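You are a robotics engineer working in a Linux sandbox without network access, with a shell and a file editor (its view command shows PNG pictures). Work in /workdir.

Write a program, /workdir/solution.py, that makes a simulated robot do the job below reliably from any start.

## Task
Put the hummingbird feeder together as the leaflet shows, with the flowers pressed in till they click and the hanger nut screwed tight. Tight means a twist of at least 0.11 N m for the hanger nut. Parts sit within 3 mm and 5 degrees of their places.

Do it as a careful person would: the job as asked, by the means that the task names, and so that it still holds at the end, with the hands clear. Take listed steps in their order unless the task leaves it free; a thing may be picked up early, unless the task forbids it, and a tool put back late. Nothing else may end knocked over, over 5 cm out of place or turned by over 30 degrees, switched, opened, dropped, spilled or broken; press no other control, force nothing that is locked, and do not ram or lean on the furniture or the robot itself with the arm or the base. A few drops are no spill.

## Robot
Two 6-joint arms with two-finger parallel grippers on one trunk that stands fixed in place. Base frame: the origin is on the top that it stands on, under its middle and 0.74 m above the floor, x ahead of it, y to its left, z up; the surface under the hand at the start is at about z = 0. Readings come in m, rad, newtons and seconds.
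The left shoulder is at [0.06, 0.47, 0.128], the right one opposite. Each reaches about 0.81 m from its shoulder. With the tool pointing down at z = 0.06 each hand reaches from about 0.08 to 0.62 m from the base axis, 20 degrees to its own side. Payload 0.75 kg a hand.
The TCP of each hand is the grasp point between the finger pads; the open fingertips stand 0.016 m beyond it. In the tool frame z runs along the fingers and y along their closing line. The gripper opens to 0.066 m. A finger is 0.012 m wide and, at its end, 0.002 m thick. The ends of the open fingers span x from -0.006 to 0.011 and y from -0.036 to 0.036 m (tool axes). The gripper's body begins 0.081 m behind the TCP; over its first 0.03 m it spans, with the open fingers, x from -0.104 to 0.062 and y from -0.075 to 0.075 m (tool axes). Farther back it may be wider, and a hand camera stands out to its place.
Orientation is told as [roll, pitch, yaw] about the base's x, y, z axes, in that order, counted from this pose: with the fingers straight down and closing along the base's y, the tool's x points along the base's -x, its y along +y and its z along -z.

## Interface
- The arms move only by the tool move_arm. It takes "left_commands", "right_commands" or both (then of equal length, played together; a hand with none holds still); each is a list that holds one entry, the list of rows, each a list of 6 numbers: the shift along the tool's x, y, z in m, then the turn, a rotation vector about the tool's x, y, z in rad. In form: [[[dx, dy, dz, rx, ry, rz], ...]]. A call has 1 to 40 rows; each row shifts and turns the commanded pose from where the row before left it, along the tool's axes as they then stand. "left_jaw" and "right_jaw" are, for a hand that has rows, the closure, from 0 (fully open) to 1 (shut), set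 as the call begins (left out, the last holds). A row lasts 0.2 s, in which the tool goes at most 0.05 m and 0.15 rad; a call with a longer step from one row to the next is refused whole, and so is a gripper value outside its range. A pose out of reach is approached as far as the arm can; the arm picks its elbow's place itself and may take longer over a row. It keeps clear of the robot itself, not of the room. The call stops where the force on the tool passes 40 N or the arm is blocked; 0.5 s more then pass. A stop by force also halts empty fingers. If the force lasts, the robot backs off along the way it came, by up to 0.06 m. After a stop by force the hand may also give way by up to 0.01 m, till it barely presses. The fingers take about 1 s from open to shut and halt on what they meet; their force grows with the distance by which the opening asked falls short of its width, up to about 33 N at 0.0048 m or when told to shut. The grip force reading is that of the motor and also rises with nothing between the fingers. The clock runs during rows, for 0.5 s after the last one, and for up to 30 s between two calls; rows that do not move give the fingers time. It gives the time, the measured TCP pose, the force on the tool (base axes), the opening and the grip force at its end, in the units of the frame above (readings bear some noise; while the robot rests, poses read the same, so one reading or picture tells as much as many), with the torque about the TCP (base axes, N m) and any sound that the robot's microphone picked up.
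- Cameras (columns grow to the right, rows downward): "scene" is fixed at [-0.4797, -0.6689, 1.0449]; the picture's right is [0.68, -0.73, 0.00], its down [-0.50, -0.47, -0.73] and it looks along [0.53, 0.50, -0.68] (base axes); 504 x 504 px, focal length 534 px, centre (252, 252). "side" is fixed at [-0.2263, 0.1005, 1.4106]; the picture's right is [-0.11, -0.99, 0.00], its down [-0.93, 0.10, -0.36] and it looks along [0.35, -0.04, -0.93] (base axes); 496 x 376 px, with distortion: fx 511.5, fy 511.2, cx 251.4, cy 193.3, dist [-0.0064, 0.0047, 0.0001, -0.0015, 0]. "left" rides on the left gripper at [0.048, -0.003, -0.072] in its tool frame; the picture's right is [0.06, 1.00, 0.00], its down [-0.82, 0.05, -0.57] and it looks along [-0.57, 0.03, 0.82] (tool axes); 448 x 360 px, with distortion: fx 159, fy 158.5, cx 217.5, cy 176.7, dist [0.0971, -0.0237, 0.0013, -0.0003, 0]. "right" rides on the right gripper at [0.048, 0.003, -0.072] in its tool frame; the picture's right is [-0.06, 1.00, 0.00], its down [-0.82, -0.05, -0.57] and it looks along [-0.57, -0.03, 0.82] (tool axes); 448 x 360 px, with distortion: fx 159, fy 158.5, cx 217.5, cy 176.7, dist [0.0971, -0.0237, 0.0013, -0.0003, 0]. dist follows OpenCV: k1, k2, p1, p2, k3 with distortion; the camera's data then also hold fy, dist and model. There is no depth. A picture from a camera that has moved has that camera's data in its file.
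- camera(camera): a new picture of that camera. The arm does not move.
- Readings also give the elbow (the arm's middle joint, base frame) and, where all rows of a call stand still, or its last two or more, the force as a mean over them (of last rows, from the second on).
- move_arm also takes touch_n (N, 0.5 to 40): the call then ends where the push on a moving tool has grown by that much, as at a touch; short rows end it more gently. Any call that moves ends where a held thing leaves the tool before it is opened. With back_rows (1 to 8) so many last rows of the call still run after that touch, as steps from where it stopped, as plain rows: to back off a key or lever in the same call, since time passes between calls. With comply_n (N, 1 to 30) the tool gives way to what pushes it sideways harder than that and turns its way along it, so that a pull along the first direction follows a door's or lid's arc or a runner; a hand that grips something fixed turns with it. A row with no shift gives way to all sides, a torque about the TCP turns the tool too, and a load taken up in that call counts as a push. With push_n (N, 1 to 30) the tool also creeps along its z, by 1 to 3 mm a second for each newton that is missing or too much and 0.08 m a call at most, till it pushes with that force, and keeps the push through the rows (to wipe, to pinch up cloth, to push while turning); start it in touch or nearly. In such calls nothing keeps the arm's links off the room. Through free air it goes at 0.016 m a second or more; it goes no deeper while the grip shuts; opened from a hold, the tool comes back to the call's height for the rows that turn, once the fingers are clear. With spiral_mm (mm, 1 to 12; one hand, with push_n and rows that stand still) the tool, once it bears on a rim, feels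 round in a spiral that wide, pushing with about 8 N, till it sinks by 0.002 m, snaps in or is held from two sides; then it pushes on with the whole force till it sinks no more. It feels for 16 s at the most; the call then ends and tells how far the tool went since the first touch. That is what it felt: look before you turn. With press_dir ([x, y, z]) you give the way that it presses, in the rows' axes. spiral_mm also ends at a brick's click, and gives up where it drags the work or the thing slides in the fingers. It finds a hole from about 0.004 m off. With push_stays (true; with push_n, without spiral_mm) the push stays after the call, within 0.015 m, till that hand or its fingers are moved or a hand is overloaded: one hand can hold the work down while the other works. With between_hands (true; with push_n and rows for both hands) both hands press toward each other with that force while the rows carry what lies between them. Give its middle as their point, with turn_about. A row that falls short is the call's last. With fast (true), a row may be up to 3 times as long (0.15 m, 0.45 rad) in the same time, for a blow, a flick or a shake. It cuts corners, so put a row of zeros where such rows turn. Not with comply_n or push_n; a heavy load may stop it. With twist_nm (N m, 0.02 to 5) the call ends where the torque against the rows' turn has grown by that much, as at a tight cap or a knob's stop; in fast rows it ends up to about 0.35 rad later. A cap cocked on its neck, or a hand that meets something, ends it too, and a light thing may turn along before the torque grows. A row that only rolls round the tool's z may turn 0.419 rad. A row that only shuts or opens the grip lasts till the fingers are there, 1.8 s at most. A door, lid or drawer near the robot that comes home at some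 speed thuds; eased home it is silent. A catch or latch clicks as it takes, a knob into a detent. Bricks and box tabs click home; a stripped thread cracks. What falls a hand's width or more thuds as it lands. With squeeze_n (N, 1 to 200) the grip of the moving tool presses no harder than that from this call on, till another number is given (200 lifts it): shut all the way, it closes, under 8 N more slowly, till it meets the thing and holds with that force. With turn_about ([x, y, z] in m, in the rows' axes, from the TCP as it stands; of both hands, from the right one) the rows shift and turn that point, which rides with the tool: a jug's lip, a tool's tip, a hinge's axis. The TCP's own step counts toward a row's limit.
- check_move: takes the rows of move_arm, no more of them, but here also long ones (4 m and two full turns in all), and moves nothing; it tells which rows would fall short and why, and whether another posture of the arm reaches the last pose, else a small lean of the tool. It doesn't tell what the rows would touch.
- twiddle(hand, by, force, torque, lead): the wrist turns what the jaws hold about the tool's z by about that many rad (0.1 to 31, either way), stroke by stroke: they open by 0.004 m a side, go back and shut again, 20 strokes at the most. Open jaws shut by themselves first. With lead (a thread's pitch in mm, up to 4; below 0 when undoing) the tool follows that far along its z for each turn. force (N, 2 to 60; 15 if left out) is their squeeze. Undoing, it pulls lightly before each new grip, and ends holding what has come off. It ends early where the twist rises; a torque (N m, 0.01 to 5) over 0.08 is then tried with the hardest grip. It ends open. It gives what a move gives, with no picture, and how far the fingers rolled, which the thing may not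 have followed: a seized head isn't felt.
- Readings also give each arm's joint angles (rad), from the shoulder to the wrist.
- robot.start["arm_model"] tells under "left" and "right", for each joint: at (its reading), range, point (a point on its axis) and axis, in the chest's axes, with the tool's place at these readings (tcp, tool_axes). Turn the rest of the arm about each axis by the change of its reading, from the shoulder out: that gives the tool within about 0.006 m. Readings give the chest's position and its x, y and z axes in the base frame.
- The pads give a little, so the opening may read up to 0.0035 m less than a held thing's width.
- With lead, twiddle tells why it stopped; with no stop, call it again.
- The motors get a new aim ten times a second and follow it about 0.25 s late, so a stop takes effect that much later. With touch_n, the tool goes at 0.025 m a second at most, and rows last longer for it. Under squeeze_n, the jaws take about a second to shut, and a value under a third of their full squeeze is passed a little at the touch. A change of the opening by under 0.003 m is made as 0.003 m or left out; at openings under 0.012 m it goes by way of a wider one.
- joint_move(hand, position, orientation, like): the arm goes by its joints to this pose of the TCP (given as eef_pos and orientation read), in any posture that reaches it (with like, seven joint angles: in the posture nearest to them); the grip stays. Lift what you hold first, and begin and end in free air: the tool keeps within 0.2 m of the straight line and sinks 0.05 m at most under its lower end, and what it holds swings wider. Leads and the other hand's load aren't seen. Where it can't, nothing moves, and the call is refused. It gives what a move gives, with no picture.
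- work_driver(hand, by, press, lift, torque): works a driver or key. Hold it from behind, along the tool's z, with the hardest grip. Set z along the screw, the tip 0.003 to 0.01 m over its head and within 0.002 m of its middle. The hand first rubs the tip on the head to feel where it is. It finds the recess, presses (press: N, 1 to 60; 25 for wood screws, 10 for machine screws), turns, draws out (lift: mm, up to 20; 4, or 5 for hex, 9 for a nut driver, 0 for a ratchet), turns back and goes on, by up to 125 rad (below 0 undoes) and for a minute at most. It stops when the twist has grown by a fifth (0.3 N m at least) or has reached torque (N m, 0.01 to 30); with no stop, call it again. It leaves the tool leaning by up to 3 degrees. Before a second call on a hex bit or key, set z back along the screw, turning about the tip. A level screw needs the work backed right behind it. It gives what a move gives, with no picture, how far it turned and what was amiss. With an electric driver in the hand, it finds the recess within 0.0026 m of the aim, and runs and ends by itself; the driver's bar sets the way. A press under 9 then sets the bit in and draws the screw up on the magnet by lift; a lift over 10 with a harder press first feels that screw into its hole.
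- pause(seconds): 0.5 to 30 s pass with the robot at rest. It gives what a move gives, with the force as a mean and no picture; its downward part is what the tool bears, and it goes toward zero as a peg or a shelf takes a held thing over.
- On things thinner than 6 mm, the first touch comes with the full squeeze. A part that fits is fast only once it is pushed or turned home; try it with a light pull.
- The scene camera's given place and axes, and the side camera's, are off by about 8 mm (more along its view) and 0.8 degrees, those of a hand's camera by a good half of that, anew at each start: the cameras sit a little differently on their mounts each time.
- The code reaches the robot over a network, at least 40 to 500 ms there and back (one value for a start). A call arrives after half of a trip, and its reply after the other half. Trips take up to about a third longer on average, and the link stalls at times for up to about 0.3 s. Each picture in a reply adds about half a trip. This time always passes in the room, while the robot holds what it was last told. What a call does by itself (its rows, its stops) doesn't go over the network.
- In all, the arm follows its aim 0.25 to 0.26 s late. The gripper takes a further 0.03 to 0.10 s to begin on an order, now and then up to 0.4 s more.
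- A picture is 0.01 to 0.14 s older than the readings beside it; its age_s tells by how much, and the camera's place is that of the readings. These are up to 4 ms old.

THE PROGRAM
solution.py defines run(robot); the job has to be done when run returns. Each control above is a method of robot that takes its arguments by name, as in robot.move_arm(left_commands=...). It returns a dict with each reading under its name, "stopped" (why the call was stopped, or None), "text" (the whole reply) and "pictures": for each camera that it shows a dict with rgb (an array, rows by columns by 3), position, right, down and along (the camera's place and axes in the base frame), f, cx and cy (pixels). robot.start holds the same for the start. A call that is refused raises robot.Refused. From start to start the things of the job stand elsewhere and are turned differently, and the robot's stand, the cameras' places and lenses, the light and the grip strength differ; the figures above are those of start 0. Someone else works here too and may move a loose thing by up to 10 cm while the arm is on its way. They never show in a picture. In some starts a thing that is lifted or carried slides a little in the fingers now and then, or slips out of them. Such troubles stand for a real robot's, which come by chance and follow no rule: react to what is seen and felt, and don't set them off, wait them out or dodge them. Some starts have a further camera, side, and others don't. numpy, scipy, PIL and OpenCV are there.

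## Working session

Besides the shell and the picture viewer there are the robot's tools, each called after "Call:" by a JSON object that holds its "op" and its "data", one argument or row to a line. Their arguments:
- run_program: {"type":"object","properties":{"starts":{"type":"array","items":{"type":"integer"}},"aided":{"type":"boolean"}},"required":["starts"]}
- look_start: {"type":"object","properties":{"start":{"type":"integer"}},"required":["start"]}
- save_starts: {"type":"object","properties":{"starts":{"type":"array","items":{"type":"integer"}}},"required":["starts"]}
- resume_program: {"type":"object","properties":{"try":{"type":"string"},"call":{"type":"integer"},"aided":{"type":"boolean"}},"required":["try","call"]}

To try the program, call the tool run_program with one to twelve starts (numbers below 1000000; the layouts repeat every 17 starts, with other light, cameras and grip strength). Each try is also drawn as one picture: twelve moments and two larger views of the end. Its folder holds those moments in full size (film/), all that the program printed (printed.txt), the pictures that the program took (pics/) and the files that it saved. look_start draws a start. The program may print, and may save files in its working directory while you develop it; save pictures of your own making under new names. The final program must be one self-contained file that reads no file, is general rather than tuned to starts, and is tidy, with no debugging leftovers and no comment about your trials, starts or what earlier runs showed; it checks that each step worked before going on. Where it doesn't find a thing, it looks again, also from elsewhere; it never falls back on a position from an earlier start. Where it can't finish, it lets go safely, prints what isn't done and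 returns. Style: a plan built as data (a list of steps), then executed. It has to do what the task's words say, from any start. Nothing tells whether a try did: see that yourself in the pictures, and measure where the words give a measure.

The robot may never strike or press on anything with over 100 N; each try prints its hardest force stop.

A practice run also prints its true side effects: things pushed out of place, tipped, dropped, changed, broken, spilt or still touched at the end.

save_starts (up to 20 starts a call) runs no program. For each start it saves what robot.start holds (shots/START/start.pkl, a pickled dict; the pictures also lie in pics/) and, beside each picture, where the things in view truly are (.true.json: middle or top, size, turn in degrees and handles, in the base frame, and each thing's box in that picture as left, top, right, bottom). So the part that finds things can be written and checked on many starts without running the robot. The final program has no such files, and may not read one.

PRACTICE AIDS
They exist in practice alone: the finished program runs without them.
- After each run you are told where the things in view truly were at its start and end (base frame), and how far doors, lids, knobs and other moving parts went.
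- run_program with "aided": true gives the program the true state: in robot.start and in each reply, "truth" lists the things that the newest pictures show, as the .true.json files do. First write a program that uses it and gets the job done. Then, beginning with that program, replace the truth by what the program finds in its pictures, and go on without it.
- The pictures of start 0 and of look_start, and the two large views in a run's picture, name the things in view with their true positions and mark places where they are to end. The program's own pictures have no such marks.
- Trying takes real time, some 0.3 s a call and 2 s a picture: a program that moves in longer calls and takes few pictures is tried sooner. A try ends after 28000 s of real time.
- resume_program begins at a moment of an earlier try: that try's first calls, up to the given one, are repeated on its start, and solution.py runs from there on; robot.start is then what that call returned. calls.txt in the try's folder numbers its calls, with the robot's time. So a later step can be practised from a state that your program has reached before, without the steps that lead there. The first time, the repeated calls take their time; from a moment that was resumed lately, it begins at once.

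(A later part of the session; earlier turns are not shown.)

```bash
cd /workdir/dev; cat src/40_picture.py src/45_match.py
```

```text
# ---------------------------------------------------------------- pictures

TABLE_LOW, TABLE_HIGH = np.array([-0.08, -0.62]), np.array([0.7, 0.62])


def ramp(x, low, high):
    return np.clip((x - low) / np.subtract(high, low, dtype=np.float32), 0, 1)


def sample(image, uv):
    flat = np.ascontiguousarray(uv, np.float32).reshape(-1, uv.shape[-2], 2)
    out = cv2.remap(image, flat, None, cv2.INTER_LINEAR, borderMode=cv2.BORDER_REPLICATE)
    return out.reshape(uv.shape[:-1] + image.shape[2:])


def disc(size):
    return cv2.getStructuringElement(cv2.MORPH_ELLIPSE, (size, size))


def on_table(P):
    return ((P[..., :2] > TABLE_LOW) & (P[..., :2] < TABLE_HIGH)).all(-1)


def at_height(camera, rays, z):
    """Where rays in the camera's frame meet a level plane; those that miss it land far off."""
    rays = rays @ rot(camera).T
    return pos(camera) + rays * ((z - pos(camera)[2]) / np.minimum(rays[..., 2:], -1e-3))


def told_pose(data):
    return pose(data['position'], Rotation.from_matrix(np.array([data['right'], data['down'], data['along']]).T).as_matrix())


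class Lens:
    """A camera's optics, and the table's tint as that camera renders it."""

    def __init__(self, data):
        self.size = np.array(data['rgb'].shape[1::-1])
        self.focal = np.array([data['f'], data.get('fy', data['f'])], float)
        self.centre = np.array([data['cx'], data['cy']], float)
        self.dist = np.array(data.get('dist', np.zeros(5)), float)
        self.grid = self.rays(np.dstack(np.meshgrid(*(np.arange(0, n, 4) for n in self.size))))
        self.tints = []

    def project(self, X):
        """Pixels of points in the camera's frame; those outside the lens's field land far off."""
        x, y = (np.clip(X[..., k] / np.maximum(X[..., 2], 1e-6), -9, 9) for k in (0, 1))
        r2 = np.minimum(x * x + y * y, 3.6)
        k1, k2, p1, p2, k3 = self.dist
        gain = 1 + r2 * (k1 + r2 * (k2 + r2 * k3))
        bent = np.stack([x * gain + 2 * p1 * x * y + p2 * (r2 + 2 * x * x), y * gain + p1 * (r2 + 2 * y * y) + 2 * p2 * x * y], -1)
        return bent * self.focal + self.centre

    def slopes(self, X):
        """How the pixels move with the points."""
        return np.stack([self.project(X + step) - self.project(X - step) for step in np.eye(3) * 1e-5], -1) / 2e-5

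    def rays(self, uv):
        uv = np.asarray(uv, float)
        flat = np.concatenate([(uv - self.centre) / self.focal, np.ones(uv.shape[:-1] + (1,))], -1)
        for _ in range(10):
            flat[..., :2] += 0.85 * (uv - self.project(flat)) / self.focal
        return unit(flat)

    def inside(self, uv, margin=3):
        return ((uv >= margin) & (uv <= self.size - 1 - margin)).all(-1)


class Picture:
    """A picture with a map for each part colour, judged against the table's, and a map of what the robot hides."""

    def __init__(self, rgb, lens, camera):
        self.rgb, self.lens = rgb.astype(np.float32), lens
        soft = cv2.GaussianBlur(self.rgb, (0, 0), 0.6)
        wood = self.wood(soft, camera)
        r, g, b = np.moveaxis(np.log(soft * (np.mean(wood) / wood) + 0.07 * np.mean(wood)), -1, 0).astype(np.float32)
        warm, gold = r - g, g - b
        self.light = np.log(soft.mean(-1) / np.mean(wood) + 0.02).astype(np.float32)
        self.pale, self.rust = -gold - warm, warm - 0.25 * self.light
        lit = ramp(self.light, -2.2, -1.5)
        self.maps = {
            RED: ramp(warm, 0.12, 0.5) * ramp(warm - gold, 0.1, 0.5) * lit,
            YELLOW: ramp(gold, 0.12, 0.5) * ramp(gold - warm, 0.05, 0.4) * lit,
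            BRASS: ramp(gold, 0.08, 0.38) * ramp(gold + 0.5 * warm, 0.05, 0.3) * ramp(gold - 0.3 * warm, 0.0, 0.15) * lit,
            GREEN: ramp(-warm, 0.2, 0.45) * ramp(gold - 0.6 * warm, -0.02, 0.18) * lit,
            BLUE: ramp(-warm, 0.2, 0.45) * ramp(-gold, 0.35, 0.65),
            WHITE: ramp(self.pale, 0.15, 0.4) * ramp(self.light, -0.35, 0.1) * ramp(warm, -0.6, -0.45),
            CLEAR: ramp(self.pale, 0.05, 0.35) * ramp(self.light, -0.45, -0.05) * ramp(warm, -0.6, -0.45),
            MIRROR: np.ones_like(warm),
        }
        self.blocked = self.robot_mask()

    def wood(self, soft, camera):
        pixels = soft[::4, ::4][on_table(at_height(camera, self.lens.grid, 0.0))]
        pixels = pixels[(pixels.max(1) > 70) & (pixels.max(1) < 250)]
        tint = -np.diff(np.log(pixels + 1), axis=1)
        usual = np.median(self.lens.tints, 0) if self.lens.tints else np.array([0.22, 0.33])
        for window in (0.12, 0.08) if self.lens.tints else (0.3, 0.15, 0.08):
            alike = (np.abs(tint - usual) < window).all(1)
            if alike.sum() < 300:
                return 130 * np.exp([usual[0], 0, -usual[1]])
            usual = np.median(tint[alike], 0)
        self.lens.tints.append(usual)
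        return np.median(pixels[alike, 1]) * np.exp([usual[0], 0, -usual[1]])

    def robot_mask(self):
        """The robot is what is dark, without colour and reaches in from the picture's border."""
        r, g, b = np.moveaxis(cv2.GaussianBlur(self.rgb, (0, 0), 1.0), -1, 0)
        dark = (np.maximum.reduce([r, g, b]) < 64) & (b < 1.6 * r + 7) & (g < 1.35 * r + 7) & (r < 1.6 * g + 7) & (g < 2 * b + 7)
        labels = cv2.connectedComponents(cv2.morphologyEx(dark.astype(np.uint8), cv2.MORPH_OPEN, disc(5)))[1]
        rim = np.r_[labels[0], labels[-1], labels[:, 0], labels[:, -1]]
        return cv2.dilate(np.isin(labels, rim[rim > 0]).astype(np.uint8), disc(7)).astype(np.float32)

    def toned(self, colour, where):
        """Whether a patch as a whole has the colour's tone: yellow or brass, clear plastic or pale wood."""
        rust, pale, light = (np.median(values[where]) for values in (self.rust, self.pale, self.light))
        return {YELLOW: rust < 0.1, BRASS: rust > 0.07, CLEAR: pale > 0.25, WHITE: pale > 0.27 and light > 0.25}.get(colour, True)

    def free(self, uv):
        return self.lens.inside(uv) & (sample(self.blocked, uv) < 0.3)

    def find_edges(self, uv, normal, kind, hue, reach):
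        """How far along each normal the picture's edge lies, and how clear it is (0 where none is found)."""
        steps = np.arange(-2 * reach - 6, 2 * reach + 6.5) / 2
        line = uv[:, None] + normal[:, None] * steps[:, None]
        side = normal[:, None, ::-1] * [0.8, -0.8]
        colour = (sample(self.rgb, line) + sample(self.rgb, line + side) + sample(self.rgb, line - side)) / 3
        slope = colour[:, 2:] - colour[:, :-2]
        strength = np.linalg.norm(slope, axis=-1)[:, 3:-3]
        contrast = strength / (np.linalg.norm(colour[:, 4:-4], axis=-1) + 40)
        inner, outer = np.zeros((2,) + strength.shape)
        for h in np.unique(hue):
            score = sample(self.maps[h], line[hue == h])
            inner[hue == h] = np.maximum.reduce([score[:, :-8], score[:, 1:-7], score[:, 2:-6]])
            outer[hue == h] = np.minimum(score[:, 7:-1], score[:, 8:])
        gate = np.select([((kind == OUTLINE) & (hue != MIRROR))[:, None], kind[:, None] == HOLE],
                         [ramp(inner - outer, 0.1, 0.6), (slope.sum(-1)[:, 3:-3] > 0) * ramp(outer, 0.05, 0.4)],
                         ramp(inner, 0.15, 0.5))
        steps = steps[5:-5]
        peak = (strength[:, 1:-1] >= strength[:, :-2]) & (strength[:, 1:-1] > strength[:, 2:])
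        merit = (gate * ramp(contrast, 0.015, 0.14) * (1 + contrast))[:, 1:-1] * peak
        best = np.argmax(merit * np.exp(-0.5 * (steps / (0.6 * reach + 0.5)) ** 2), 1)
        rows = np.arange(len(uv))
        before, at, after = (strength[rows, best + k] for k in range(3))
        offset = steps[best] + np.clip(0.25 * (before - after) / np.minimum(before - 2 * at + after, -1e-6), -0.25, 0.25)
        return offset, np.minimum(merit[rows, best], 1) * self.free(uv + normal * offset[:, None])


class Match:
    """A shape fitted to a picture's edges, from a guess of its pose in the camera's frame and that guess's covariance.

    `x` is the nudge of the guess that fits best; `H` and `g` are the picture's evidence on it in information form.
    `support` is the share of the outline that was found, `view` the share that could be seen at all.
    """

    def __init__(self, picture, shape, guess, prior, others=()):
        self.picture, self.shape, self.guess, self.prior, self.others = picture, shape, guess, prior, others
        self.x, self.H, self.g = np.zeros(6), np.zeros((6, 6)), np.zeros(6)
        self.support = self.spin_support = self.view = self.count = 0
        self.pixel = np.linalg.norm(apply(guess, shape.middle)) / picture.lens.focal[0]

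    @property
    def pose(self):
        return nudged(self.guess, self.x)

    def lay_out(self):
        """Picks the edge points that the camera should see; false if they are too few."""
        T, lens = self.pose, self.picture.lens
        X, side, kind, hue, spun = self.shape.edges(pos(inv(T)), lens.focal[0])
        telling = kind <= HOLE
        if telling.sum() < 6:
            return False
        C = apply(T, X)
        keep = self.picture.free(lens.project(C))
        depth = np.linalg.norm(C, axis=1)
        beside = unit(C + side @ rot(T).T * (1.5 * depth / lens.focal[0])[:, None])
        for other, at in self.others:
            near = keep & (np.linalg.norm(np.cross(beside, apply(at, other.middle)), axis=1) < other.size)
            if near.any():
                hit = other.cast(pos(inv(at)), beside[near] @ rot(at))
                keep[near] = hit > depth[near] - 3 * MM - 3 * self.pixel
                alike = np.isfinite(hit) & ((other.colour == self.shape.colour) | (self.shape.colour == CLEAR))
                kind[near] = np.where(alike & (kind[near] == OUTLINE), STEP, kind[near])
        self.view = keep[telling].mean()
        self.points, self.side, self.kind, self.hue, self.spun = (v[keep] for v in (X, side, kind, hue, spun))
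        self.count = (self.kind <= HOLE).sum()
        return self.count >= 8

    def linearise(self):
        T, lens = self.pose, self.picture.lens
        C, side = apply(T, self.points), self.side @ rot(T).T
        slopes = lens.slopes(C)
        normal = unit((slopes @ np.cross(side, C)[..., None])[:, ::-1, 0] * [1, -1])
        pull = (normal[:, None] @ slopes)[:, 0]
        sign = np.sign((pull * side).sum(1))[:, None]
        self.uv, self.normal = lens.project(C), normal * sign
        self.J = np.c_[pull, np.cross(C - pos(T), pull)] * sign

    def slide(self):
        """Finds the shape's colour by sliding its outline about; gives what is left of the covariance."""
        centre = apply(self.pose, self.shape.middle)
        slope = self.picture.lens.slopes(centre)
        J = np.c_[slope, np.cross(centre - pos(self.pose), slope)]
        S = J @ self.prior @ J.T + np.eye(2)
        reach = min(3.2 * np.sqrt(np.linalg.eigvalsh(S)[1]), 70)
        pick = np.nonzero((self.kind == OUTLINE) & (self.hue == self.shape.colour) & (self.hue != MIRROR))[0]
        if reach < 5 or len(pick) < 8:
            return self.prior
        pick = pick[::len(pick) // 70 + 1]
        step = max(reach / 24, 1)
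        shifts = np.dstack(np.meshgrid(*[np.arange(-reach, reach, step)] * 2)).reshape(-1, 2)
        unlikely = (shifts @ np.linalg.inv(S) * shifts).sum(1)
        shifts, unlikely = shifts[unlikely < 11], unlikely[unlikely < 11]
        colour = cv2.GaussianBlur(self.picture.maps[self.shape.colour], (0, 0), 0.5 * step + 0.3)
        at, across = self.uv[pick] + shifts[:, None], self.normal[pick] * (1 + 0.5 * step)
        score = ((sample(colour, at - across) - sample(colour, at + across)) * self.picture.free(at)).mean(1)
        gain = self.prior @ J.T @ np.linalg.inv(S)
        self.x = gain @ shifts[np.argmax(score - 0.008 * unlikely)]
        return self.prior - gain @ J @ self.prior

    def measure(self, reach):
        self.linearise()
        self.offset, self.clear = self.picture.find_edges(self.uv, self.normal, self.kind, self.hue, reach)
        found = (self.clear > 0.25) & (np.abs(self.offset) < np.clip(0.7 * MM / self.pixel, 0.9, 1.5))
        self.support = found[self.kind <= HOLE].mean()
        self.spin_support = found[self.spun].sum() / max(self.spun.sum(), 8)

    def solve(self, reach):
        """One robust step; two further unknowns take up the blur's swelling of outlines and holes."""
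        A = np.c_[self.J, self.kind == OUTLINE, self.kind == HOLE]
        target, rest = self.offset + self.J @ self.x, self.offset
        trust = self.clear * np.where(self.kind <= HOLE, 1, 0.5) * min(1, 60 / len(A)) / 0.4 ** 2
        for scale in (reach, 0.4 * reach, 0.25 * reach):
            weight = trust / (1 + (rest / scale) ** 2)
            H, g = A.T @ (A * weight[:, None]) + np.diag([0] * 6 + [16, 8]), A.T @ (weight * target)
            share = H[:6, 6:] @ np.linalg.inv(H[6:, 6:])
            self.H, self.g = H[:6, :6] - share @ H[6:, :6], g[:6] - share @ g[6:]
            self.x = self.prior @ np.linalg.solve(self.H @ self.prior + np.eye(6), self.g)
            rest = target - A @ np.r_[self.x, np.linalg.solve(H[6:, 6:], g[6:] - H[6:, :6] @ self.x)]

    def fit(self):
        if not self.lay_out():
            return self
        self.linearise()
        left = self.slide()
        reach = int(np.clip(2.5 * np.sqrt((self.J @ left * self.J).sum(1).mean()) + 1, 2, 9))
        for k, now in enumerate([r for r in (9, 6, 4, 3) if r <= reach + 1] + [2, 2]):
            if k % 2 == 0 and self.x.any() and not self.lay_out():
                self.support = 0
                return self
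            self.measure(now)
            self.solve(now)
        self.measure(2)
        return self

    def spin(self):
        """The turn about its own axis at which a fivefold shape's features lie best."""
        def score(angle):
            trial = Match(self.picture, self.shape, self.pose @ pose(R=turn(2, angle)), self.prior, self.others)
            if not trial.lay_out():
                return 0
            trial.measure(4)
            return (trial.clear * np.exp(-(trial.offset / 2.5) ** 2))[trial.spun].sum() / max(trial.spun.sum(), 8)

        return max(np.arange(-FIFTH / 2, FIFTH / 2, FIFTH / (16 if self.shape.radius > 0.03 else 6)), key=score)

    def renumber(self, like):
        """Turns the guess of a fivefold shape by as many fifths as bring it nearest to another pose."""
        fifths = np.round(azimuth((inv(self.guess) @ like)[:3, 0]) / FIFTH)
        self.guess = self.guess @ pose(R=turn(2, fifths * FIFTH))

    def filled(self):
        """How well the fitted shape and its colour cover each other, from 0 to 1."""
        T, lens, shape = self.pose, self.picture.lens, self.shape
        centre = apply(T, shape.middle)
        steps = np.linspace(-1, 1, 22) * min(shape.size, 1.3 * shape.radius if shape.five else 1)
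        rays = unit(centre + np.dstack(np.meshgrid(steps, steps)).reshape(-1, 2) @ facing(centre)[:, :2].T)
        rays = rays[self.picture.free(lens.project(rays))]
        if not len(rays):
            return 0
        colour = sample(self.picture.maps[shape.colour], lens.project(rays)) > 0.25
        body = allowed = np.isfinite(shape.cast(pos(inv(T)), rays @ rot(T)))
        if len(shape.loose):
            loop = apply(T, UP * shape.loose[:, 1].mean())
            allowed = body | (np.linalg.norm(np.cross(rays, loop), axis=1) < shape.loose[:, 0].max() + self.pixel)
        stray = (colour & ~allowed).sum()
        return min(1.0, 1.25 * (colour & body).sum() / max(body.sum() + 1.5 * stray, 1))

    def judged(self):
        return self.support * self.filled() if self.view > 0.45 else 0

    def blur(self):
        """Covariance of what the shape's model leaves open, however sharp the picture."""
        centre = apply(self.pose, self.shape.middle)
        across = 0.1 * MM + 0.1 * self.pixel
        return spread([across, across, across + 0.003 * np.linalg.norm(centre)], 2 * across / self.shape.radius, facing(centre))
```

```bash
cd /workdir/dev; cat src/50_world.py
```

```text
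# ---------------------------------------------------------------- what is where

PART_KINDS = ['basin', 'cover', 'shade', 'stopper', 'moat', 'tube', 'nut'] + ['flower'] * 5
PAD = np.array([0.004, 0, 0.011])
STATES = 2 * 24 + 6 * len(PART_KINDS)
JOINT_PLAY = 0.0008


class Rig:
    """An arm as it truly stands: offsets and play of its joints, and how its camera and its base are seated."""

    def __init__(self, hand, start, first):
        self.hand, self.index = hand, np.arange(first, first + 24)
        self.shoulder = np.round(np.add(start['arm_model'][hand]['point'][1], start['chest position']), 3)
        self.offset, self.play, self.seat, self.base = np.zeros(6), np.zeros(6), pose(), pose(self.shoulder)
        self.lens = Lens(start['pictures'][hand])
        self.q, self.opening = read_joints(start, hand), start[hand + '_grip_width']
        self.mounts = []
        self.note_mount(read_tool(start, hand), told_pose(start['pictures'][hand]))

    def note_mount(self, tool, camera):
        self.mounts.append(inv(tool) @ camera)
        mounts = np.array(self.mounts)
        self.mount = pose(np.median(pos(mounts), 0), Rotation.from_matrix(rot(mounts)).mean().as_matrix())

    def read(self, tool):
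        self.q = solve_joints(self.shoulder, tool, self.q)

    def chain(self, q):
        points, axes, T = linkage(np.zeros(3), q + self.offset)
        return apply(self.base, points), axes @ rot(self.base).T, self.base @ T

    def joints_for(self, T, like=None):
        """The joint readings at which the tool truly has these poses."""
        return solve_joints(np.zeros(3), inv(self.base) @ T, None if like is None else like + self.offset) - self.offset

    def world(self):
        return self.chain(self.q + self.play)[2]

    def eye(self):
        return self.seat @ self.mount

    def camera(self):
        return self.world() @ self.eye()

    def jacobian(self, camera=False):
        points, axes, T = self.chain(self.q + self.play)
        J, joints = np.zeros((6, STATES)), twists(axes, points)
        J[:, self.index] = np.c_[joints, joints, nudges(T, pos(T @ self.seat)) * camera, nudges(pose(), pos(self.base))]
        return J

    def correct(self, x):
        self.offset, self.play = self.offset + x[:6], self.play + x[6:12]
        self.seat, self.base = nudged(self.seat, x[12:18]), nudged(self.base, x[18:])


class Thing:
    """A part. Its pose is relative to its holder: the table (None), a Rig, or the Thing that it is fitted to."""

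    def __init__(self, kind, first):
        self.kind, self.shape, self.index = kind, SHAPES[kind], np.arange(first, first + 6)
        self.holder = self.local = self.match = None
        self.sightings = self.misses = self.tries = 0
        self.done, self.guesses = False, []

    @property
    def known(self):
        return self.local is not None

    @property
    def sure(self):
        return self.known and not self.misses

    def frame(self):
        return pose() if self.holder is None else self.holder.world()

    def world(self):
        return self.frame() @ self.local

    def rides(self, other):
        return self.holder is other or isinstance(self.holder, Thing) and self.holder.rides(other)

    def with_riders(self, world):
        return [thing for thing in world.known() if thing is self or thing.rides(self)]

    def covered(self, world):
        """The height up to which other parts are stacked on this one."""
        return max((pos(t.local)[2] + t.shape.height + 0.003 for t in world.known() if t.holder is self), default=0.0)

    def place(self):
        return apply(self.world(), self.shape.middle)

    def floor(self):
        return apply(self.world(), self.shape.hull)[:, 2].min()

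    def jacobian(self):
        J = np.zeros((6, STATES)) if self.holder is None else self.holder.jacobian()
        J[:, self.index] = nudges(self.frame(), pos(self.world()))
        return J

    def correct(self, x):
        if self.known:
            self.local = nudged(self.local, x)

    def slack(self):
        """Covariance of a small move that may have happened unseen."""
        if self.holder is None:
            return table_spread(self.shape, rot(self.local), 3 * MM, 0.12)
        if isinstance(self.holder, Rig):
            return pivoted(spread([2 * MM, 1 * MM, 2 * MM], [0.03, 0.08, 0.03]), pos(self.local) - PAD)
        return spread([0.4 * MM, 0.4 * MM, 2 * MM], [0.01, 0.01, 0.1])


def table_spread(shape, R, shift, spin):
    """Covariance for a part that rests on the table."""
    level = R[2, 2] > 0.98
    lean = 0.001 if level and shape.radius > 0.02 else 0.015 if level else 0.04
    return spread([shift, shift, 0.15 * MM if level else 0.6 * MM], [lean, lean, spin])


class World:
    """A Kalman filter over both arms' errors and all parts' poses."""

    def __init__(self, start):
        self.rigs = {hand: Rig(hand, start, 24 * k) for k, hand in enumerate(HANDS)}
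        self.things = [Thing(kind, 48 + 6 * k) for k, kind in enumerate(PART_KINDS)]
        self.fixtures = {}
        rig = np.r_[[0.025, 0.015, 0.015, 0.065, 0.04, 0.04], [JOINT_PLAY] * 6, [0.0045] * 3, [0.008] * 3,
                    [0.009, 0.004, 0.003], [0.006] * 3]
        self.P = np.diag(np.r_[rig, rig, np.zeros(STATES - 48)] ** 2)

    def all_of(self, kind):
        return [thing for thing in self.things if thing.kind == kind]

    def __getitem__(self, kind):
        return self.all_of(kind)[0]

    def known(self):
        return [thing for thing in self.things if thing.known]

    def reset(self, index, covariance):
        self.P[index], self.P[:, index] = 0, 0
        self.P[np.ix_(index, index)] = covariance

    def loosen(self, thing, covariance):
        self.P[np.ix_(thing.index, thing.index)] += covariance

    def put(self, thing, holder, T, covariance):
        """Gives a part a new holder and a new pose in the base frame."""
        thing.holder, thing.misses, thing.guesses = holder, 0, []
        thing.local = inv(thing.frame()) @ T
        self.reset(thing.index, covariance)

    def lose(self, thing, guesses):
        """Takes a part for lost under where it was; guesses are holders and poses on them where it may have landed."""
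        T = thing.shape.resting(thing.place(), turn(2, azimuth(thing.world()[:3, 0])))
        self.put(thing, None, T, table_spread(thing.shape, rot(T), 0.004, 0.1))
        thing.misses, thing.guesses = 1, guesses

    def release(self, thing):
        """Takes a part for lying loose where it is."""
        thing.local, thing.holder = thing.world(), None
        self.reset(thing.index, spread(2 * MM, 0.05))

    def relative(self, rig, thing):
        """A part's pose in a hand camera's frame, and how it changes with the filter's states."""
        camera, T = rig.camera(), thing.world()
        J = thing.jacobian() - rig.jacobian(camera=True)
        return inv(camera) @ T, np.r_[rot(camera).T @ (J[:3] + np.cross(J[3:].T, pos(T)).T), rot(camera).T @ J[3:]]

    def surprise(self, J, match):
        """How unlikely a match is by the filter's lights, as a squared number of deviations."""
        S = J @ self.P @ J.T + match.blur()
        x = S @ np.linalg.solve(match.H @ S + np.eye(6), match.g)
        return x @ np.linalg.solve(S, x) + (x - match.x) @ match.H @ (x - match.x)

    def update(self, J, H, g, blur):
        PJ = self.P @ J.T
        mix = np.linalg.inv(H @ (J @ PJ + blur) + np.eye(6))
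        x = PJ @ mix @ g
        self.P -= PJ @ mix @ H @ PJ.T
        self.P = (self.P + self.P.T) / 2
        for item in list(self.rigs.values()) + self.things:
            item.correct(x[item.index])

    def in_front(self, rig, but=None):
        """The other parts, as seen from a hand's camera."""
        back = inv(rig.camera())
        return [(thing.shape, back @ thing.world()) for thing in self.things if thing.sure and thing is not but]

    def observe(self, rig, data):
        """Takes in a hand camera's picture: follows the known parts, then looks for the others."""
        rig.read(told_pose(data) @ inv(rig.mount))
        rig.play = np.zeros(6)
        self.reset(rig.index[6:12], np.eye(6) * JOINT_PLAY ** 2)
        picture = Picture(data['rgb'], rig.lens, rig.camera())
        for thing in self.things:
            thing.match = None
        for thing in sorted(self.known(), key=lambda t: (t.misses, -min(t.sightings, 3))):
            self.follow(rig, picture, thing)
        self.discover(rig, picture)
        return picture

    def follow(self, rig, picture, thing):
        guess, J = self.relative(rig, thing)
        centre = apply(guess, thing.shape.middle)
        far = np.linalg.norm(centre)
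        if centre[2] < 0.35 * far - thing.shape.size or far > 0.33 + 7 * thing.shape.radius:
            return
        own, others = J[:, thing.index], self.in_front(rig, thing)
        prior = J @ self.P @ J.T + own @ thing.slack() @ own.T
        shape = SHINY_NUT if thing.kind == 'nut' and thing.holder is not None else thing.shape
        match = Match(picture, shape, guess, prior, others).fit()
        may_spin = thing.shape.five and not isinstance(thing.holder, Thing) and abs(axis_of(thing.world())[2]) > 0.9
        if may_spin and match.support > 0.4 and match.spin_support < 0.5:
            spin = match.spin()
            better = Match(picture, thing.shape, guess @ pose(R=turn(2, spin)), prior, others).fit()
            if better.spin_support > max(match.spin_support + 0.2, 0.5) and better.spun.sum() > 13:
                match, thing.local = better, thing.local @ pose(R=turn(2, spin))
                self.loosen(thing, spread(0, [0, 0, 0.2], rot(thing.local)))
        if match.support < 0.55:
            thing.misses += match.support < 0.4 and match.view > 0.6 and match.count > 14
            return
        if match.view < 0.25 and match.count < 40:
            return
        if self.surprise(J, match) > 20:
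            unmoved = Match(picture, shape, match.guess, J @ self.P @ J.T + match.blur(), others).fit()
            if match.support > unmoved.support + 0.12:
                self.loosen(thing, 4 * thing.slack())
            else:
                match = unmoved
        self.accept(rig, thing, match, J)

    def accept(self, rig, thing, match, J):
        doubt = max(1, self.surprise(J, match) / 8)
        self.update(J, match.H / doubt, match.g / doubt, match.blur() * doubt)
        thing.match, thing.misses = match, 0
        thing.sightings += 1

    def identify(self, rig, picture, shape, place, floor, others):
        """Tries the ways in which a part can lie on a level floor about a place; gives the best match."""
        camera = rig.camera()
        axes, matches = np.kron(np.eye(2), rot(camera).T), []

        def attempt(R, about, shift, spin):
            prior = axes @ table_spread(shape, R, shift, spin) @ axes.T + spread(1.5 * MM, 0.015)
            match = Match(picture, shape, inv(camera) @ shape.resting(about, R, floor), prior + self.doubt(rig, place), others).fit()
            match.merit = match.judged() * (1 if rest is shape.rests[0] else 0.92)
            matches.append(match)
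            return match

        for rest in shape.rests:
            if abs(rest[2, 2]) < 0.98:
                for angle in np.arange(8) * np.pi / 4:
                    attempt(turn(2, angle) @ rest, place, 0.3 * shape.radius, 0.3)
                continue
            first = attempt(rest, place, 0.3 * shape.radius, 0.05)
            if shape.five and first.support > 0.25:
                T = camera @ first.pose
                attempt(turn(2, azimuth(T[:3, 0]) - azimuth(rest[:, 0])) @ rest @ turn(2, first.spin()),
                        apply(T, shape.middle), 0.1 * shape.radius, 0.1).merit *= 1.1
            if max(match.merit for match in matches) > 0.8:
                break
        return max(matches, key=lambda match: match.merit)

    def doubt(self, rig, place):
        """Covariance that the arm's errors give to the table under a place, in the camera's frame."""
        camera, J = rig.camera(), rig.jacobian(camera=True)
        J = np.r_[J[:3] + np.cross(J[3:].T, place).T, J[3:]] * np.array([0, 0, 1, 1, 1, 0])[:, None]
        J = np.kron(np.eye(2), rot(camera).T) @ J
        return J @ self.P @ J.T

    def adopt(self, rig, thing, match):
        """Takes a match for a part that lies loose, whatever was known of it before."""
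        if thing.kind == 'basin' and thing.known:
            match.renumber(inv(rig.camera()) @ thing.world())
        T = rig.camera() @ match.guess
        self.put(thing, None, T, table_spread(thing.shape, rot(T), 0.1, 0.5))
        thing.sightings = 0
        self.accept(rig, thing, match, self.relative(rig, thing)[1])

    def recheck(self, rig, picture, thing):
        """Judges anew from close by how a loose part lies."""
        match = self.identify(rig, picture, thing.shape, thing.place(), thing.floor(), self.in_front(rig, thing))
        if match.merit < 0.55 or thing.holder is not None:
            return
        if thing.match is None or (angle_between(axis_of(match.pose), axis_of(thing.match.pose)) > 0.2
                                   and match.merit > thing.match.judged()):
            self.adopt(rig, thing, match)

    def try_guesses(self, rig, picture, thing):
        """Looks for a lost part at the places on the feeder where it may have landed."""
        camera, others, found = rig.camera(), self.in_front(rig, thing), []
        for holder, local in thing.guesses:
            prior = spread([2 * MM, 2 * MM, 3 * MM], [0.08, 0.08, 0.3], rot(camera).T)
            match = Match(picture, thing.shape, inv(camera) @ holder.world() @ local, prior, others).fit()
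            if thing.shape.five and match.support > 0.3:
                match = Match(picture, thing.shape, match.pose @ pose(R=turn(2, match.spin())), prior, others).fit()
            found.append((match.judged(), holder, match))
        merit, holder, match = max(found, key=lambda item: item[0])
        if merit > 0.55:
            self.put(thing, holder, camera @ match.guess, spread([2 * MM, 2 * MM, 4 * MM], [0.1, 0.1, 0.3]))
            self.accept(rig, thing, match, self.relative(rig, thing)[1])

    def discover(self, rig, picture):
        """Looks for parts that are unknown or were missed among the patches of colour that nothing explains."""
        for thing in self.things:
            if not thing.sure and thing.guesses:
                self.try_guesses(rig, picture, thing)
        for kind in dict.fromkeys(thing.kind for thing in self.things if not thing.sure and thing.holder is None):
            shape = SHAPES[kind]
            for place, floor in self.patches(rig, picture, shape):
                wanted = [thing for thing in self.all_of(kind) if not thing.sure and thing.holder is None]
                if not wanted or any(np.linalg.norm(t.place() - place) < 0.7 * shape.radius for t in self.all_of(kind) if t.sure):
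                    continue
                match = self.identify(rig, picture, shape, place, floor, self.in_front(rig))
                if match.merit < 0.55:
                    continue
                self.adopt(rig, min(wanted, key=lambda t: np.linalg.norm(t.place() - place) if t.known else 0.04), match)

    def floors(self, shape):
        """The levels on which a part may lie, from the top down, each with a test of whether a place is over it."""
        cover = self['cover']
        if cover.known and shape.radius < 0.025 and cover.holder is self['basin']:
            centre = apply(cover.world(), UP * PLATE)
            yield centre[2], lambda place: np.linalg.norm((place - centre)[:2]) < cover.shape.radius
        yield 0.0, on_table

    def patches(self, rig, picture, shape):
        """Places and floors under unexplained patches of a shape's colour and of about its size."""
        camera, lens = rig.camera(), rig.lens
        mask = ((picture.maps[shape.colour] > 0.4) & (picture.blocked == 0)).astype(np.uint8)
        for other, at in self.in_front(rig):
            if other.colour == shape.colour or {other.colour, shape.colour} in ({WHITE, CLEAR}, {YELLOW, BRASS}):
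                blank(mask, lens, apply(at, other.hull[other.hull[:, 2] < 0.1]))
            if other.height > 0.1:
                blank(mask, lens, apply(at, np.concatenate([5 * MM * COMPASS + UP * z for z in np.arange(0.02, 0.21, 0.02)])))
        for name, fixture in self.fixtures.items():
            if name == 'leaflet' or shape.colour in (WHITE, CLEAR):
                blank(mask, lens, apply(inv(camera), fixture.outline()))
        mask = cv2.morphologyEx(cv2.morphologyEx(mask, cv2.MORPH_CLOSE, disc(3)), cv2.MORPH_OPEN, disc(3))
        _, labels, stats, centres = cv2.connectedComponentsWithStats(mask)
        places = []
        for label in 1 + np.argsort(-stats[1:, 4])[:25]:
            area, level = stats[label, 4], min(shape.middle[2], 0.02) if shape.five else shape.middle[2]
            for floor, over in self.floors(shape):
                place = at_height(camera, lens.rays(centres[label]), floor + level)
                if over(place):
                    break
            if area < 25 or not over(place) or np.linalg.norm(place - pos(camera)) > 0.35 + 6 * shape.radius:
                continue
            hull = apply(inv(camera), shape.hull[shape.hull[:, 2] < 0.1] + place - UP * level)
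            share = area / cv2.contourArea(cv2.convexHull(np.float32(lens.project(hull))))
            if 0.25 < share < 1.8 and picture.toned(shape.colour, labels == label):
                places.append((place, floor))
        return places[:7]


def blank(mask, lens, points):
    """Clears what the hull of some points in the camera's frame covers of a mask."""
    points = points[points[:, 2] > 0.2 * np.linalg.norm(points, axis=1)]
    if len(points) > 2:
        hull = cv2.convexHull(np.int32(np.round(lens.project(points))))
        cv2.fillConvexPoly(mask, hull, 0)
        cv2.polylines(mask, [hull], True, 0, 3)
```

```bash
cd /workdir/dev; cat src/60_space.py src/70_arm.py src/75_survey.py
```

```text
# ---------------------------------------------------------------- free space

TIP_Z, FULL_OPENING = 0.016, 0.066
FINGER_ENDS = np.array([[-0.002, 0, TIP_Z], [0.010, 0, TIP_Z]])
FAR = 0.06
PARKED = np.array([-0.25, -0.75, 1.9, 0.0, 1.5, 0.0])


def block(xs, ys, zs, radius):
    return np.array([(*at, radius) for at in product(xs, ys, zs)]) * MM


BODY = np.concatenate([
    block([-17, 17], np.linspace(-60, 60, 7), [-98], 19), block([44], [-14, 14], [-88, -108], 19),
    block([-45, -68, -88], [-8, 8], [-110, -125], 19), block([0], [0], [-130, -160, -195], 40)])


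def finger_balls(opening):
    """Balls (x, y, z, radius) in the tool's frame that fill the wedge-shaped fingers."""
    balls = []
    for z in (14.5, 10, 5, -1, -8, -16, -25, -36, -48, -61, -73):
        back = 16 - z
        r = 1 + 0.17 * back
        balls += [(x, side * (opening / 2 / MM + r), z, r) for side in (-1, 1)
                  for x in np.linspace(-4 - 0.2 * back + r, 10.5 + 0.26 * back - r, 3)]
    return np.array(balls) * MM


def link_balls(points):
    """Balls along the upper arm and the forearm, in the base frame."""
    share = np.linspace(0, 1, 9)[:, None]
    shoulder, elbow, wrist = (points[..., k:k + 1, :] for k in (1, 2, 3))
    return np.concatenate([shoulder + share * (elbow - shoulder), elbow + share * (wrist - elbow)], -2), np.repeat([0.06, 0.04], 9)


def filling(shape):
    """Small balls that fill a part."""
    step = 0.011
    X = np.array(list(product(*[np.arange(-7, 8) * step] * 2, np.arange(0.004, shape.height, step))))
    X = np.r_[X[shape.distance(X) < 0.004], shape.hull[::2]]
    return np.c_[X, np.maximum(-shape.distance(X), 0) - np.maximum(shape.distance(X), 0)]


class Fixture:
    """A box or a wedge that stands on the table and is to be left alone; its front leans back by the given angle."""

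    def __init__(self, T, depth, width, height, lean=0.0):
        self.T, self.half, self.lean = T, np.array([depth, width, height]) / 2, lean

    def distance(self, P):
        X = apply(inv(self.T), P)
        out = np.abs(X - self.half * UP) - self.half
        front = X[..., 2] * np.sin(self.lean) - (X[..., 0] + self.half[0]) * np.cos(self.lean)
        return np.maximum(np.linalg.norm(np.maximum(out, 0), axis=-1) + np.minimum(out.max(-1), 0), front)

    def outline(self):
        X = np.array(list(product(*[np.linspace(-1, 1, 5)] * 2, [0, 1, 2]))) * self.half
        return apply(self.T, np.c_[np.maximum(X[:, 0], X[:, 2] * np.tan(self.lean) - self.half[0]), X[:, 1:]])


class Space:
    """What one arm has to keep clear of."""

    def __init__(self, world, rig, without=(), parked=False):
        self.rig, self.fixtures = rig, list(world.fixtures.values())
        self.bases = [r.shoulder for r in world.rigs.values()]
        self.things = [(t.shape, t.world()) for t in world.known() if not t.rides(rig) and t not in without]
        other = next(r for r in world.rigs.values() if r is not rig)
        points, _, T = other.chain(PARKED * mirror(other.hand) if parked else other.q)
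        hand = np.r_[BODY, finger_balls(other.opening)]
        links, radii = link_balls(points)
        self.other = np.c_[np.r_[links, apply(T, hand[:, :3])], np.r_[radii, hand[:, 3]] + 0.012]

    def gap(self, P, table=True):
        """Distance of points from the nearest obstacle, up to FAR; the table and the cover's plate may be left out."""
        flat = P.reshape(-1, 3)
        gap = np.minimum(flat[:, 2] if table else 1.0, np.minimum(0.76 - flat[:, 0], FAR + 0.06))
        for centre, radius, top in [(np.zeros(3), 0.06, 0.2)] + [(base, 0.105, 0.03) for base in self.bases]:
            gap = np.minimum(gap, np.maximum(np.hypot(*(flat - centre).T[:2]) - radius, flat[:, 2] - top))
        for fixture in self.fixtures:
            gap = np.minimum(gap, fixture.distance(flat))
        for shape, T in self.things:
            near = np.nonzero(((flat - apply(T, shape.middle)) ** 2).sum(1) < (shape.size + GRID_REACH) ** 2)[0]
            X = apply(inv(T), flat[near])
            over_plate = (X[:, 2] > PLATE - 0.002) & (shape is SHAPES['cover'] and T[2, 2] > 0 and not table)
            gap[near] = np.minimum(gap[near], np.where(over_plate, COLLAR.distance(X), shape.distance(X)))
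        low, high = self.other[:, :3].min(0) - 0.13, self.other[:, :3].max(0) + 0.13
        near = np.nonzero(((flat > low) & (flat < high)).all(1))[0]
        if len(near):
            gap[near] = np.minimum(gap[near], (cdist(flat[near], self.other[:, :3]) - self.other[:, 3]).min(1))
        return gap.reshape(P.shape[:-1])

    def room(self, T, balls, table=True):
        """The least gap around some balls that ride on these poses."""
        return np.minimum((self.gap(apply(T, balls[:, :3]), table) - balls[:, 3]).min(-1), FAR)

    def arm_room(self, q):
        """The least gap around the arm and the gripper's body, the arm's own upper part included."""
        points, _, T = self.rig.chain(q)
        links, radii = link_balls(points)
        own = np.linalg.norm(apply(T, np.r_[BODY[::3, :3], [[0, 0, 0]]])[..., None, :] - links[..., None, :7, :], axis=-1) - 0.075
        return np.minimum.reduce([self.room(T, BODY), (self.gap(links[..., 6:, :]) - radii[6:]).min(-1), own.min((-1, -2))])

    def clearance(self, q, balls):
        """The least gap at these joint angles; balls are the fingers and the load."""
        return np.minimum(self.arm_room(q), self.room(self.rig.chain(q)[2], balls))


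def in_range(q, margin=0.0):
    return ((q > JOINT_LOW + margin) & (q < JOINT_HIGH - margin)).all(-1)


def between(a, b, step):
    return np.linspace(a, b, int(np.abs((b - a) * JOINT_LEVERS).sum() / step) + 2)


def find_route(space, start, goal, balls):
    """Joint angles to pass through from start to goal: a shortest path whose legs are checked only when tried."""
    ends = np.array([start, goal])
    margin = min(0.022, space.clearance(ends, balls).min() - 0.002)
    rng = np.random.default_rng(0)
    for scatter, count in ((0, 0), (0.25, 60), (0.7, 250)):
        tools = space.rig.chain(between(start, goal, 0.25))[2]
        raised = [space.rig.joints_for(shifted(tools, UP * lift - np.r_[(pos(tools[0]) - space.rig.shoulder)[:2], 0] * back))
                  for lift in (0.04, 0.09, 0.16, 0.24) for back in (0, 0.25)]
        nodes = np.concatenate(raised)
        nodes[:, [3, 5]] = np.tile(between(start, goal, 0.25)[:, [3, 5]], (len(raised), 1))
        nodes = np.r_[nodes, nodes[rng.integers(len(nodes), size=count)] + rng.normal(0, scatter, (count, 6))]
        nodes = nodes[in_range(nodes)]
        nodes = np.r_[ends, nodes[space.clearance(nodes, balls) > 0.028]] if len(nodes) else ends
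        cost, checked = cdist(nodes * JOINT_LEVERS, nodes * JOINT_LEVERS) + 0.03, set()
        for _ in range(250):
            length, before = dijkstra(cost, indices=1, return_predecessors=True)
            if np.isinf(length[0]):
                break
            path = [0]
            while path[-1] != 1:
                path.append(before[path[-1]])
            for a, b in zip(path, path[1:]):
                if (a, b) not in checked:
                    leg = between(nodes[a], nodes[b], 0.02)
                    from_ends = cdist(leg * JOINT_LEVERS, ends * JOINT_LEVERS).min(1)
                    if (space.clearance(leg, balls) < np.minimum(margin + 0.12 * from_ends, 0.024)).any():
                        cost[a, b] = cost[b, a] = np.inf
                        break
                    checked.add((a, b))
            else:
                return nodes[path]
    return None


# ---------------------------------------------------------------- moving an arm

USUAL_SAG, USUAL_SLACK = np.array([[0, -11, -10, 0, 0, 0], [7, 8, 9, 4, 5, 7]]) * 1e-3
STIFFNESS = np.array([43, 290, 240, 10, 37, 10])


class Setback(Exception):
    """A step didn't work out and may be tried again."""


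class Arm:
    """Steers one arm in its joints, each of which trails its aim by a friction lag that is learnt on the way."""

    def __init__(self, robot, world, hand):
        self.robot, self.world, self.hand, self.rig = robot, world, hand, world.rigs[hand]
        self.reply, self.aim, self.synced, self.picture = robot.start, self.rig.q.copy(), False, None
        self.sag, self.slack, self.sounds = USUAL_SAG.copy(), USUAL_SLACK.copy(), ''

    @property
    def q(self):
        return self.rig.q

    @property
    def tool(self):
        return self.rig.world()

    @property
    def load(self):
        return next((thing for thing in self.world.known() if thing.holder is self.rig), None)

    def reading(self, name):
        return self.reply[f'{self.hand}_{name}']

    def take(self, reply):
        """Takes in the robot's reply; false if the arm didn't get through its rows."""
        self.reply, self.rig.play, self.rig.q = reply, np.zeros(6), read_joints(reply, self.hand)
        self.rig.read(read_tool(reply, self.hand))
        self.rig.opening = self.reading('grip_width')
        self.sounds += ' '.join(line for line in reply['text'].lower().splitlines() if 'sound' in line or 'hear' in line)
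        if reply['stopped'] or 'out of reach' in reply['text']:
            self.aim, self.synced = self.q.copy(), False
            return False
        return True

    def send(self, aims, jaw=None, **options):
        """Commands the poses of these joint angles, a row each; false if the robot stopped on the way."""
        for first in range(0, len(aims), 40):
            part = aims[first:first + 40]
            T = linkage(self.rig.shoulder, np.r_[[self.aim], part])[2]
            steps = inv(T[:-1]) @ T[1:]
            options[self.hand + '_commands'] = [np.c_[pos(steps), log_rot(rot(steps))].round(9).tolist()]
            if jaw is not None:
                options[self.hand + '_jaw'] = float(np.clip(jaw, 0, 1))
            try:
                reply = self.robot.move_arm(**options)
            except self.robot.Refused as refusal:
                raise Setback(f'a move was refused: {refusal}') from None
            self.aim = part[-1].copy()
            if not self.take(reply):
                return False
        return True

    def wait(self, rows=1, **options):
        return self.send(np.tile(self.aim, (rows, 1)), **options)

    def sync(self):
        """Makes the commanded pose known again after a stop, by commanding the present pose outright."""
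        q = self.q.copy()
        T = linkage(self.rig.shoulder, q)[2]
        try:
            reply = self.robot.joint_move(hand=self.hand, position=pos(T).tolist(), like=np.insert(q * mirror(self.hand), 2, 0).tolist(),
                                          orientation=Rotation.from_matrix(rot(T) @ TOOL_DOWN).as_euler('xyz').tolist())
        except self.robot.Refused:
            return
        self.aim, self.synced = q, True
        self.take(reply)

    def steer(self, targets, lead=1.0, free=True, **options):
        """Leads the joints through these angles, with each aim ahead by the lag for the way that the joint turns."""
        lag, way, turned_at, aims = self.aim - self.q, np.zeros(6), self.q.copy(), []
        for target, later in zip(targets, np.r_[targets[1:], targets[-1:]]):
            moving = np.abs(later - turned_at) > 0.0012
            way, turned_at = np.where(moving, np.sign(later - turned_at), way), np.where(moving, later, turned_at)
            aims.append(target + np.where(way != 0, self.sag + way * self.slack * lead, lag))
        done = self.send(subdivide(self.rig.shoulder, self.aim, np.array(aims)), **options)
        if done and free:
            short = np.clip(targets[-1] - self.q, -0.012, 0.012) * (way != 0)
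            self.sag = np.clip(self.sag + 0.4 * short, USUAL_SAG - 0.02, USUAL_SAG + 0.02)
            self.slack = np.clip(self.slack + 0.1 * short * way, 0.4 * USUAL_SLACK, 2 * USUAL_SLACK)
        return done

    def miss(self, goal, point=np.zeros(3)):
        """The shift and the turn that would take a point of the tool to where a goal pose has it."""
        return np.r_[apply(goal, point) - apply(self.tool, point), log_rot(rot(goal) @ rot(self.tool).T)]

    def settle(self, goal, within=MM, point=np.zeros(3), tries=8):
        """Corrects with as little motion of the joints as will do, till a point of the tool is in its place."""
        weights = np.array([1, 1, 0.6, 0.04, 0.04, 0.02])
        for _ in range(tries):
            off = self.miss(goal, point) * weights
            if np.linalg.norm(off) < within:
                return True
            points, axes, T = self.rig.chain(self.q)
            J = twists(axes, points - apply(T, point)) * weights[:, None]
            if not self.steer((self.q + np.linalg.solve(J.T @ J + 1e-4 * np.eye(6), J.T @ off))[None], lead=0.9):
                raise Setback(f'the {self.hand} hand met something')
        return False

    def line(self, goal, step=0.012, **options):
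        """Moves the tool straight to a pose, about a step a row and gently at the end."""
        T = self.tool
        spin = log_rot(rot(goal) @ rot(T).T)
        share = easing(max(np.linalg.norm(pos(goal) - pos(T)) / step, np.linalg.norm(spin) / 0.1))
        targets = self.rig.joints_for(pose(pos(T) + share * (pos(goal) - pos(T)), exp_rot(share * spin) @ rot(T)), self.q)
        return self.steer(targets, **options)

    def press(self, force, point, about=None):
        """Has a point of the tool push down with a force, by the joints' stiffness; about are the joint angles to keep to."""
        q = self.q if about is None else about
        points, axes, T = self.rig.chain(q)
        give = -force * np.cross(axes, apply(T, point) - points)[:, 2] / STIFFNESS
        aim = q + self.sag + give + self.slack * np.clip(give / self.slack, -1, 1)
        return self.send(subdivide(self.rig.shoulder, self.aim, np.linspace(self.aim, aim, 4)[1:]))

    def roll(self, angle):
        """Turns the last joint alone; gives the torque that this joint then bears."""
        turned = self.aim + np.eye(6)[5] * angle
        if not self.send(np.linspace(self.aim, turned, 2 + int(abs(angle) / 0.4))[1:]):
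            raise Setback(f'the {self.hand} wrist was stopped')
        return -axis_of(read_tool(self.reply, self.hand)) @ self.reading('ft_torque')

    def open(self, opening=FULL_OPENING):
        for _ in range(4):
            if self.rig.opening > opening - 0.003:
                return
            self.wait(2 + int((opening - self.rig.opening) / 0.015), jaw=1 - opening / FULL_OPENING)
        raise Setback(f"the {self.hand} hand doesn't open")

    def shut(self):
        self.wait(3 + int(self.rig.opening / 0.02), jaw=1)

    def balls(self):
        """The fingers and their load."""
        balls, load = finger_balls(self.rig.opening), self.load
        if load is None:
            return balls
        inside = filling(load.shape)
        return np.r_[balls, np.c_[apply(load.local, inside[:, :3]), inside[:, 3]]]

    def filled(self, kind):
        """Whether the fingers stand as far apart as they do on such a part."""
        return max(FITS[kind].width - 0.006, 0.001) < self.rig.opening < FITS[kind].width + 0.003

    def travel(self, q, **options):
        """Goes round all obstacles to these joint angles."""
        if not self.synced:
            self.sync()
        route = find_route(Space(self.world, self.rig), self.q, q, self.balls())
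        if route is None:
            raise Setback(f'the {self.hand} arm has no free way')
        pace = 0.035 if self.load else 0.05
        for a, b in zip(route, route[1:]):
            share = easing(max(np.linalg.norm((b - a) * JOINT_LEVERS) / pace, np.abs(b - a).max() / 0.14))
            if not self.steer(a + share * (b - a), **options):
                raise Setback(f'the {self.hand} arm was stopped on its way')

    def snap(self):
        """A picture from the hand's camera, once the arm is at rest."""
        self.wait()
        data = self.robot.camera(camera=self.hand)['pictures'][self.hand]
        self.rig.note_mount(read_tool(self.reply, self.hand), told_pose(data))
        return data

    def look(self):
        self.picture = self.world.observe(self.rig, self.snap())
        return self.picture


def easing(steps):
    """Shares of a way, about so many steps long, that slow down towards its end."""
    pace = np.r_[0.5, np.ones(int(steps)), [0.5, 0.2] if steps > 1 else []]
    return np.cumsum(pace)[:, None] / pace.sum()


def subdivide(shoulder, first, aims):
    """Puts in rows wherever a step would be longer than the robot takes."""
    aims = np.r_[[first], aims]
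    T = linkage(shoulder, aims)[2]
    steps = inv(T[:-1]) @ T[1:]
    counts = 1 + np.maximum(np.linalg.norm(pos(steps), axis=1) / 0.046, np.linalg.norm(log_rot(rot(steps)), axis=1) / 0.138).astype(int)
    return np.concatenate([np.linspace(a, b, count + 1)[1:] for a, b, count in zip(aims, aims[1:], counts)])


# ---------------------------------------------------------------- looking round

# Poses of the right hand (x, y, z in m; yaw, pitch, roll in degrees), mirrored for the left.
SURVEY = [(0.30, -0.10, 0.27, 25, 0, 0), (0.24, -0.13, 0.26, 150, 10, 15), (0.17, -0.27, 0.24, 185, 5, -10),
          (0.27, -0.43, 0.24, 95, 20, 25), (0.40, -0.40, 0.25, 15, 0, -20), (0.42, -0.27, 0.27, -60, 25, 20),
          (0.30, -0.22, 0.25, -95, 30, 0), (0.33, -0.24, 0.25, 40, -10, 20)]
CELL = 0.003
RACK, LEAFLET, LEAFLET_LEAN = (0.056, 0.226, 0.022), (0.193, 0.42, 0.265), 23 * DEG


def survey_joints(rig):
    side = 1 if rig.hand == 'right' else -1
    x, y, z, yaw, pitch, roll = np.array(SURVEY).T
    R = turn(2, side * yaw * DEG) @ turn(0, side * roll * DEG) @ tool_axes(0, pitch * DEG)
    return solve_joints(rig.shoulder, pose(np.c_[x, side * y, z], R))


def level_grid(low, high, step, z=0.0):
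    return np.stack(np.meshgrid(*(np.arange(a, b, step) for a, b in zip(low, high)), [z], indexing='ij'), -1)[:, :, 0]


def top_view(world, views, z):
    """The points of a level plane, and how pale they look on the whole where no part stands."""
    P = level_grid(TABLE_LOW, TABLE_HIGH, CELL, z)
    total, weights = np.zeros((2,) + P.shape[:2])
    for camera, picture in views:
        C = apply(inv(camera), P)
        uv = picture.lens.project(C)
        weight = picture.free(uv) / (C * C).sum(-1)
        total, weights = total + weight * sample(np.float32(ramp(picture.pale, 0, 0.2)), uv), weights + weight
    for place, radius in [(t.place(), t.shape.radius + 0.006) for t in world.known()] + [(np.zeros(3), 0.07)]:
        total[np.linalg.norm((P - place)[..., :2], axis=-1) < radius] = 0
    return P, np.float32(total / (weights + 1e-9))


def best_patch(P, pale, size, yaws, open_behind=False):
    """The pose at which a pale rectangle stands out best from what is round it, and how well it does."""
    offsets, found = level_grid([-0.252] * 2, [0.2535] * 2, CELL), []
    for yaw in yaws:
        X = offsets @ turn(2, yaw)
        beyond = np.abs(X[..., :2]) - np.array(size[:2]) / 2
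        out = beyond.max(-1)
        inside, ring = out < 0, (out > 0.004) & (out < 0.022) & ~(open_behind & (X[..., 0] > 0))
        sides, ends = ring & (beyond[..., 1] < 0), ring & (beyond[..., 0] < 0)
        score = cv2.filter2D(pale, -1, np.float32(inside / inside.sum() - 0.75 * sides / sides.sum() - 0.25 * ends / ends.sum()))
        found.append((score.max(), pose(P.reshape(-1, 3)[score.argmax()] * [1, 1, 0], turn(2, yaw))))
    return max(found, key=lambda item: item[0])


def find_fixtures(world, views):
    """Finds the leaflet by its foot and the rack by its top."""
    score, T = best_patch(*top_view(world, views, 0.0), (0.03, LEAFLET[1]), np.arange(-40, 41, 1.5) * DEG, open_behind=True)
    if score > 0.15:
        world.fixtures['leaflet'] = Fixture(T @ pose([LEAFLET[0] / 2 - 0.015, 0, 0]), *LEAFLET, LEAFLET_LEAN)
    P, pale = top_view(world, views, RACK[2])
    for fixture in world.fixtures.values():
        pale[fixture.distance(P) < 0.03] = 0
    score, T = best_patch(P, pale, RACK, np.arange(-90, 90, 2) * DEG)
    if score > 0.15:
        world.fixtures['rack'] = Fixture(T, *RACK)
```

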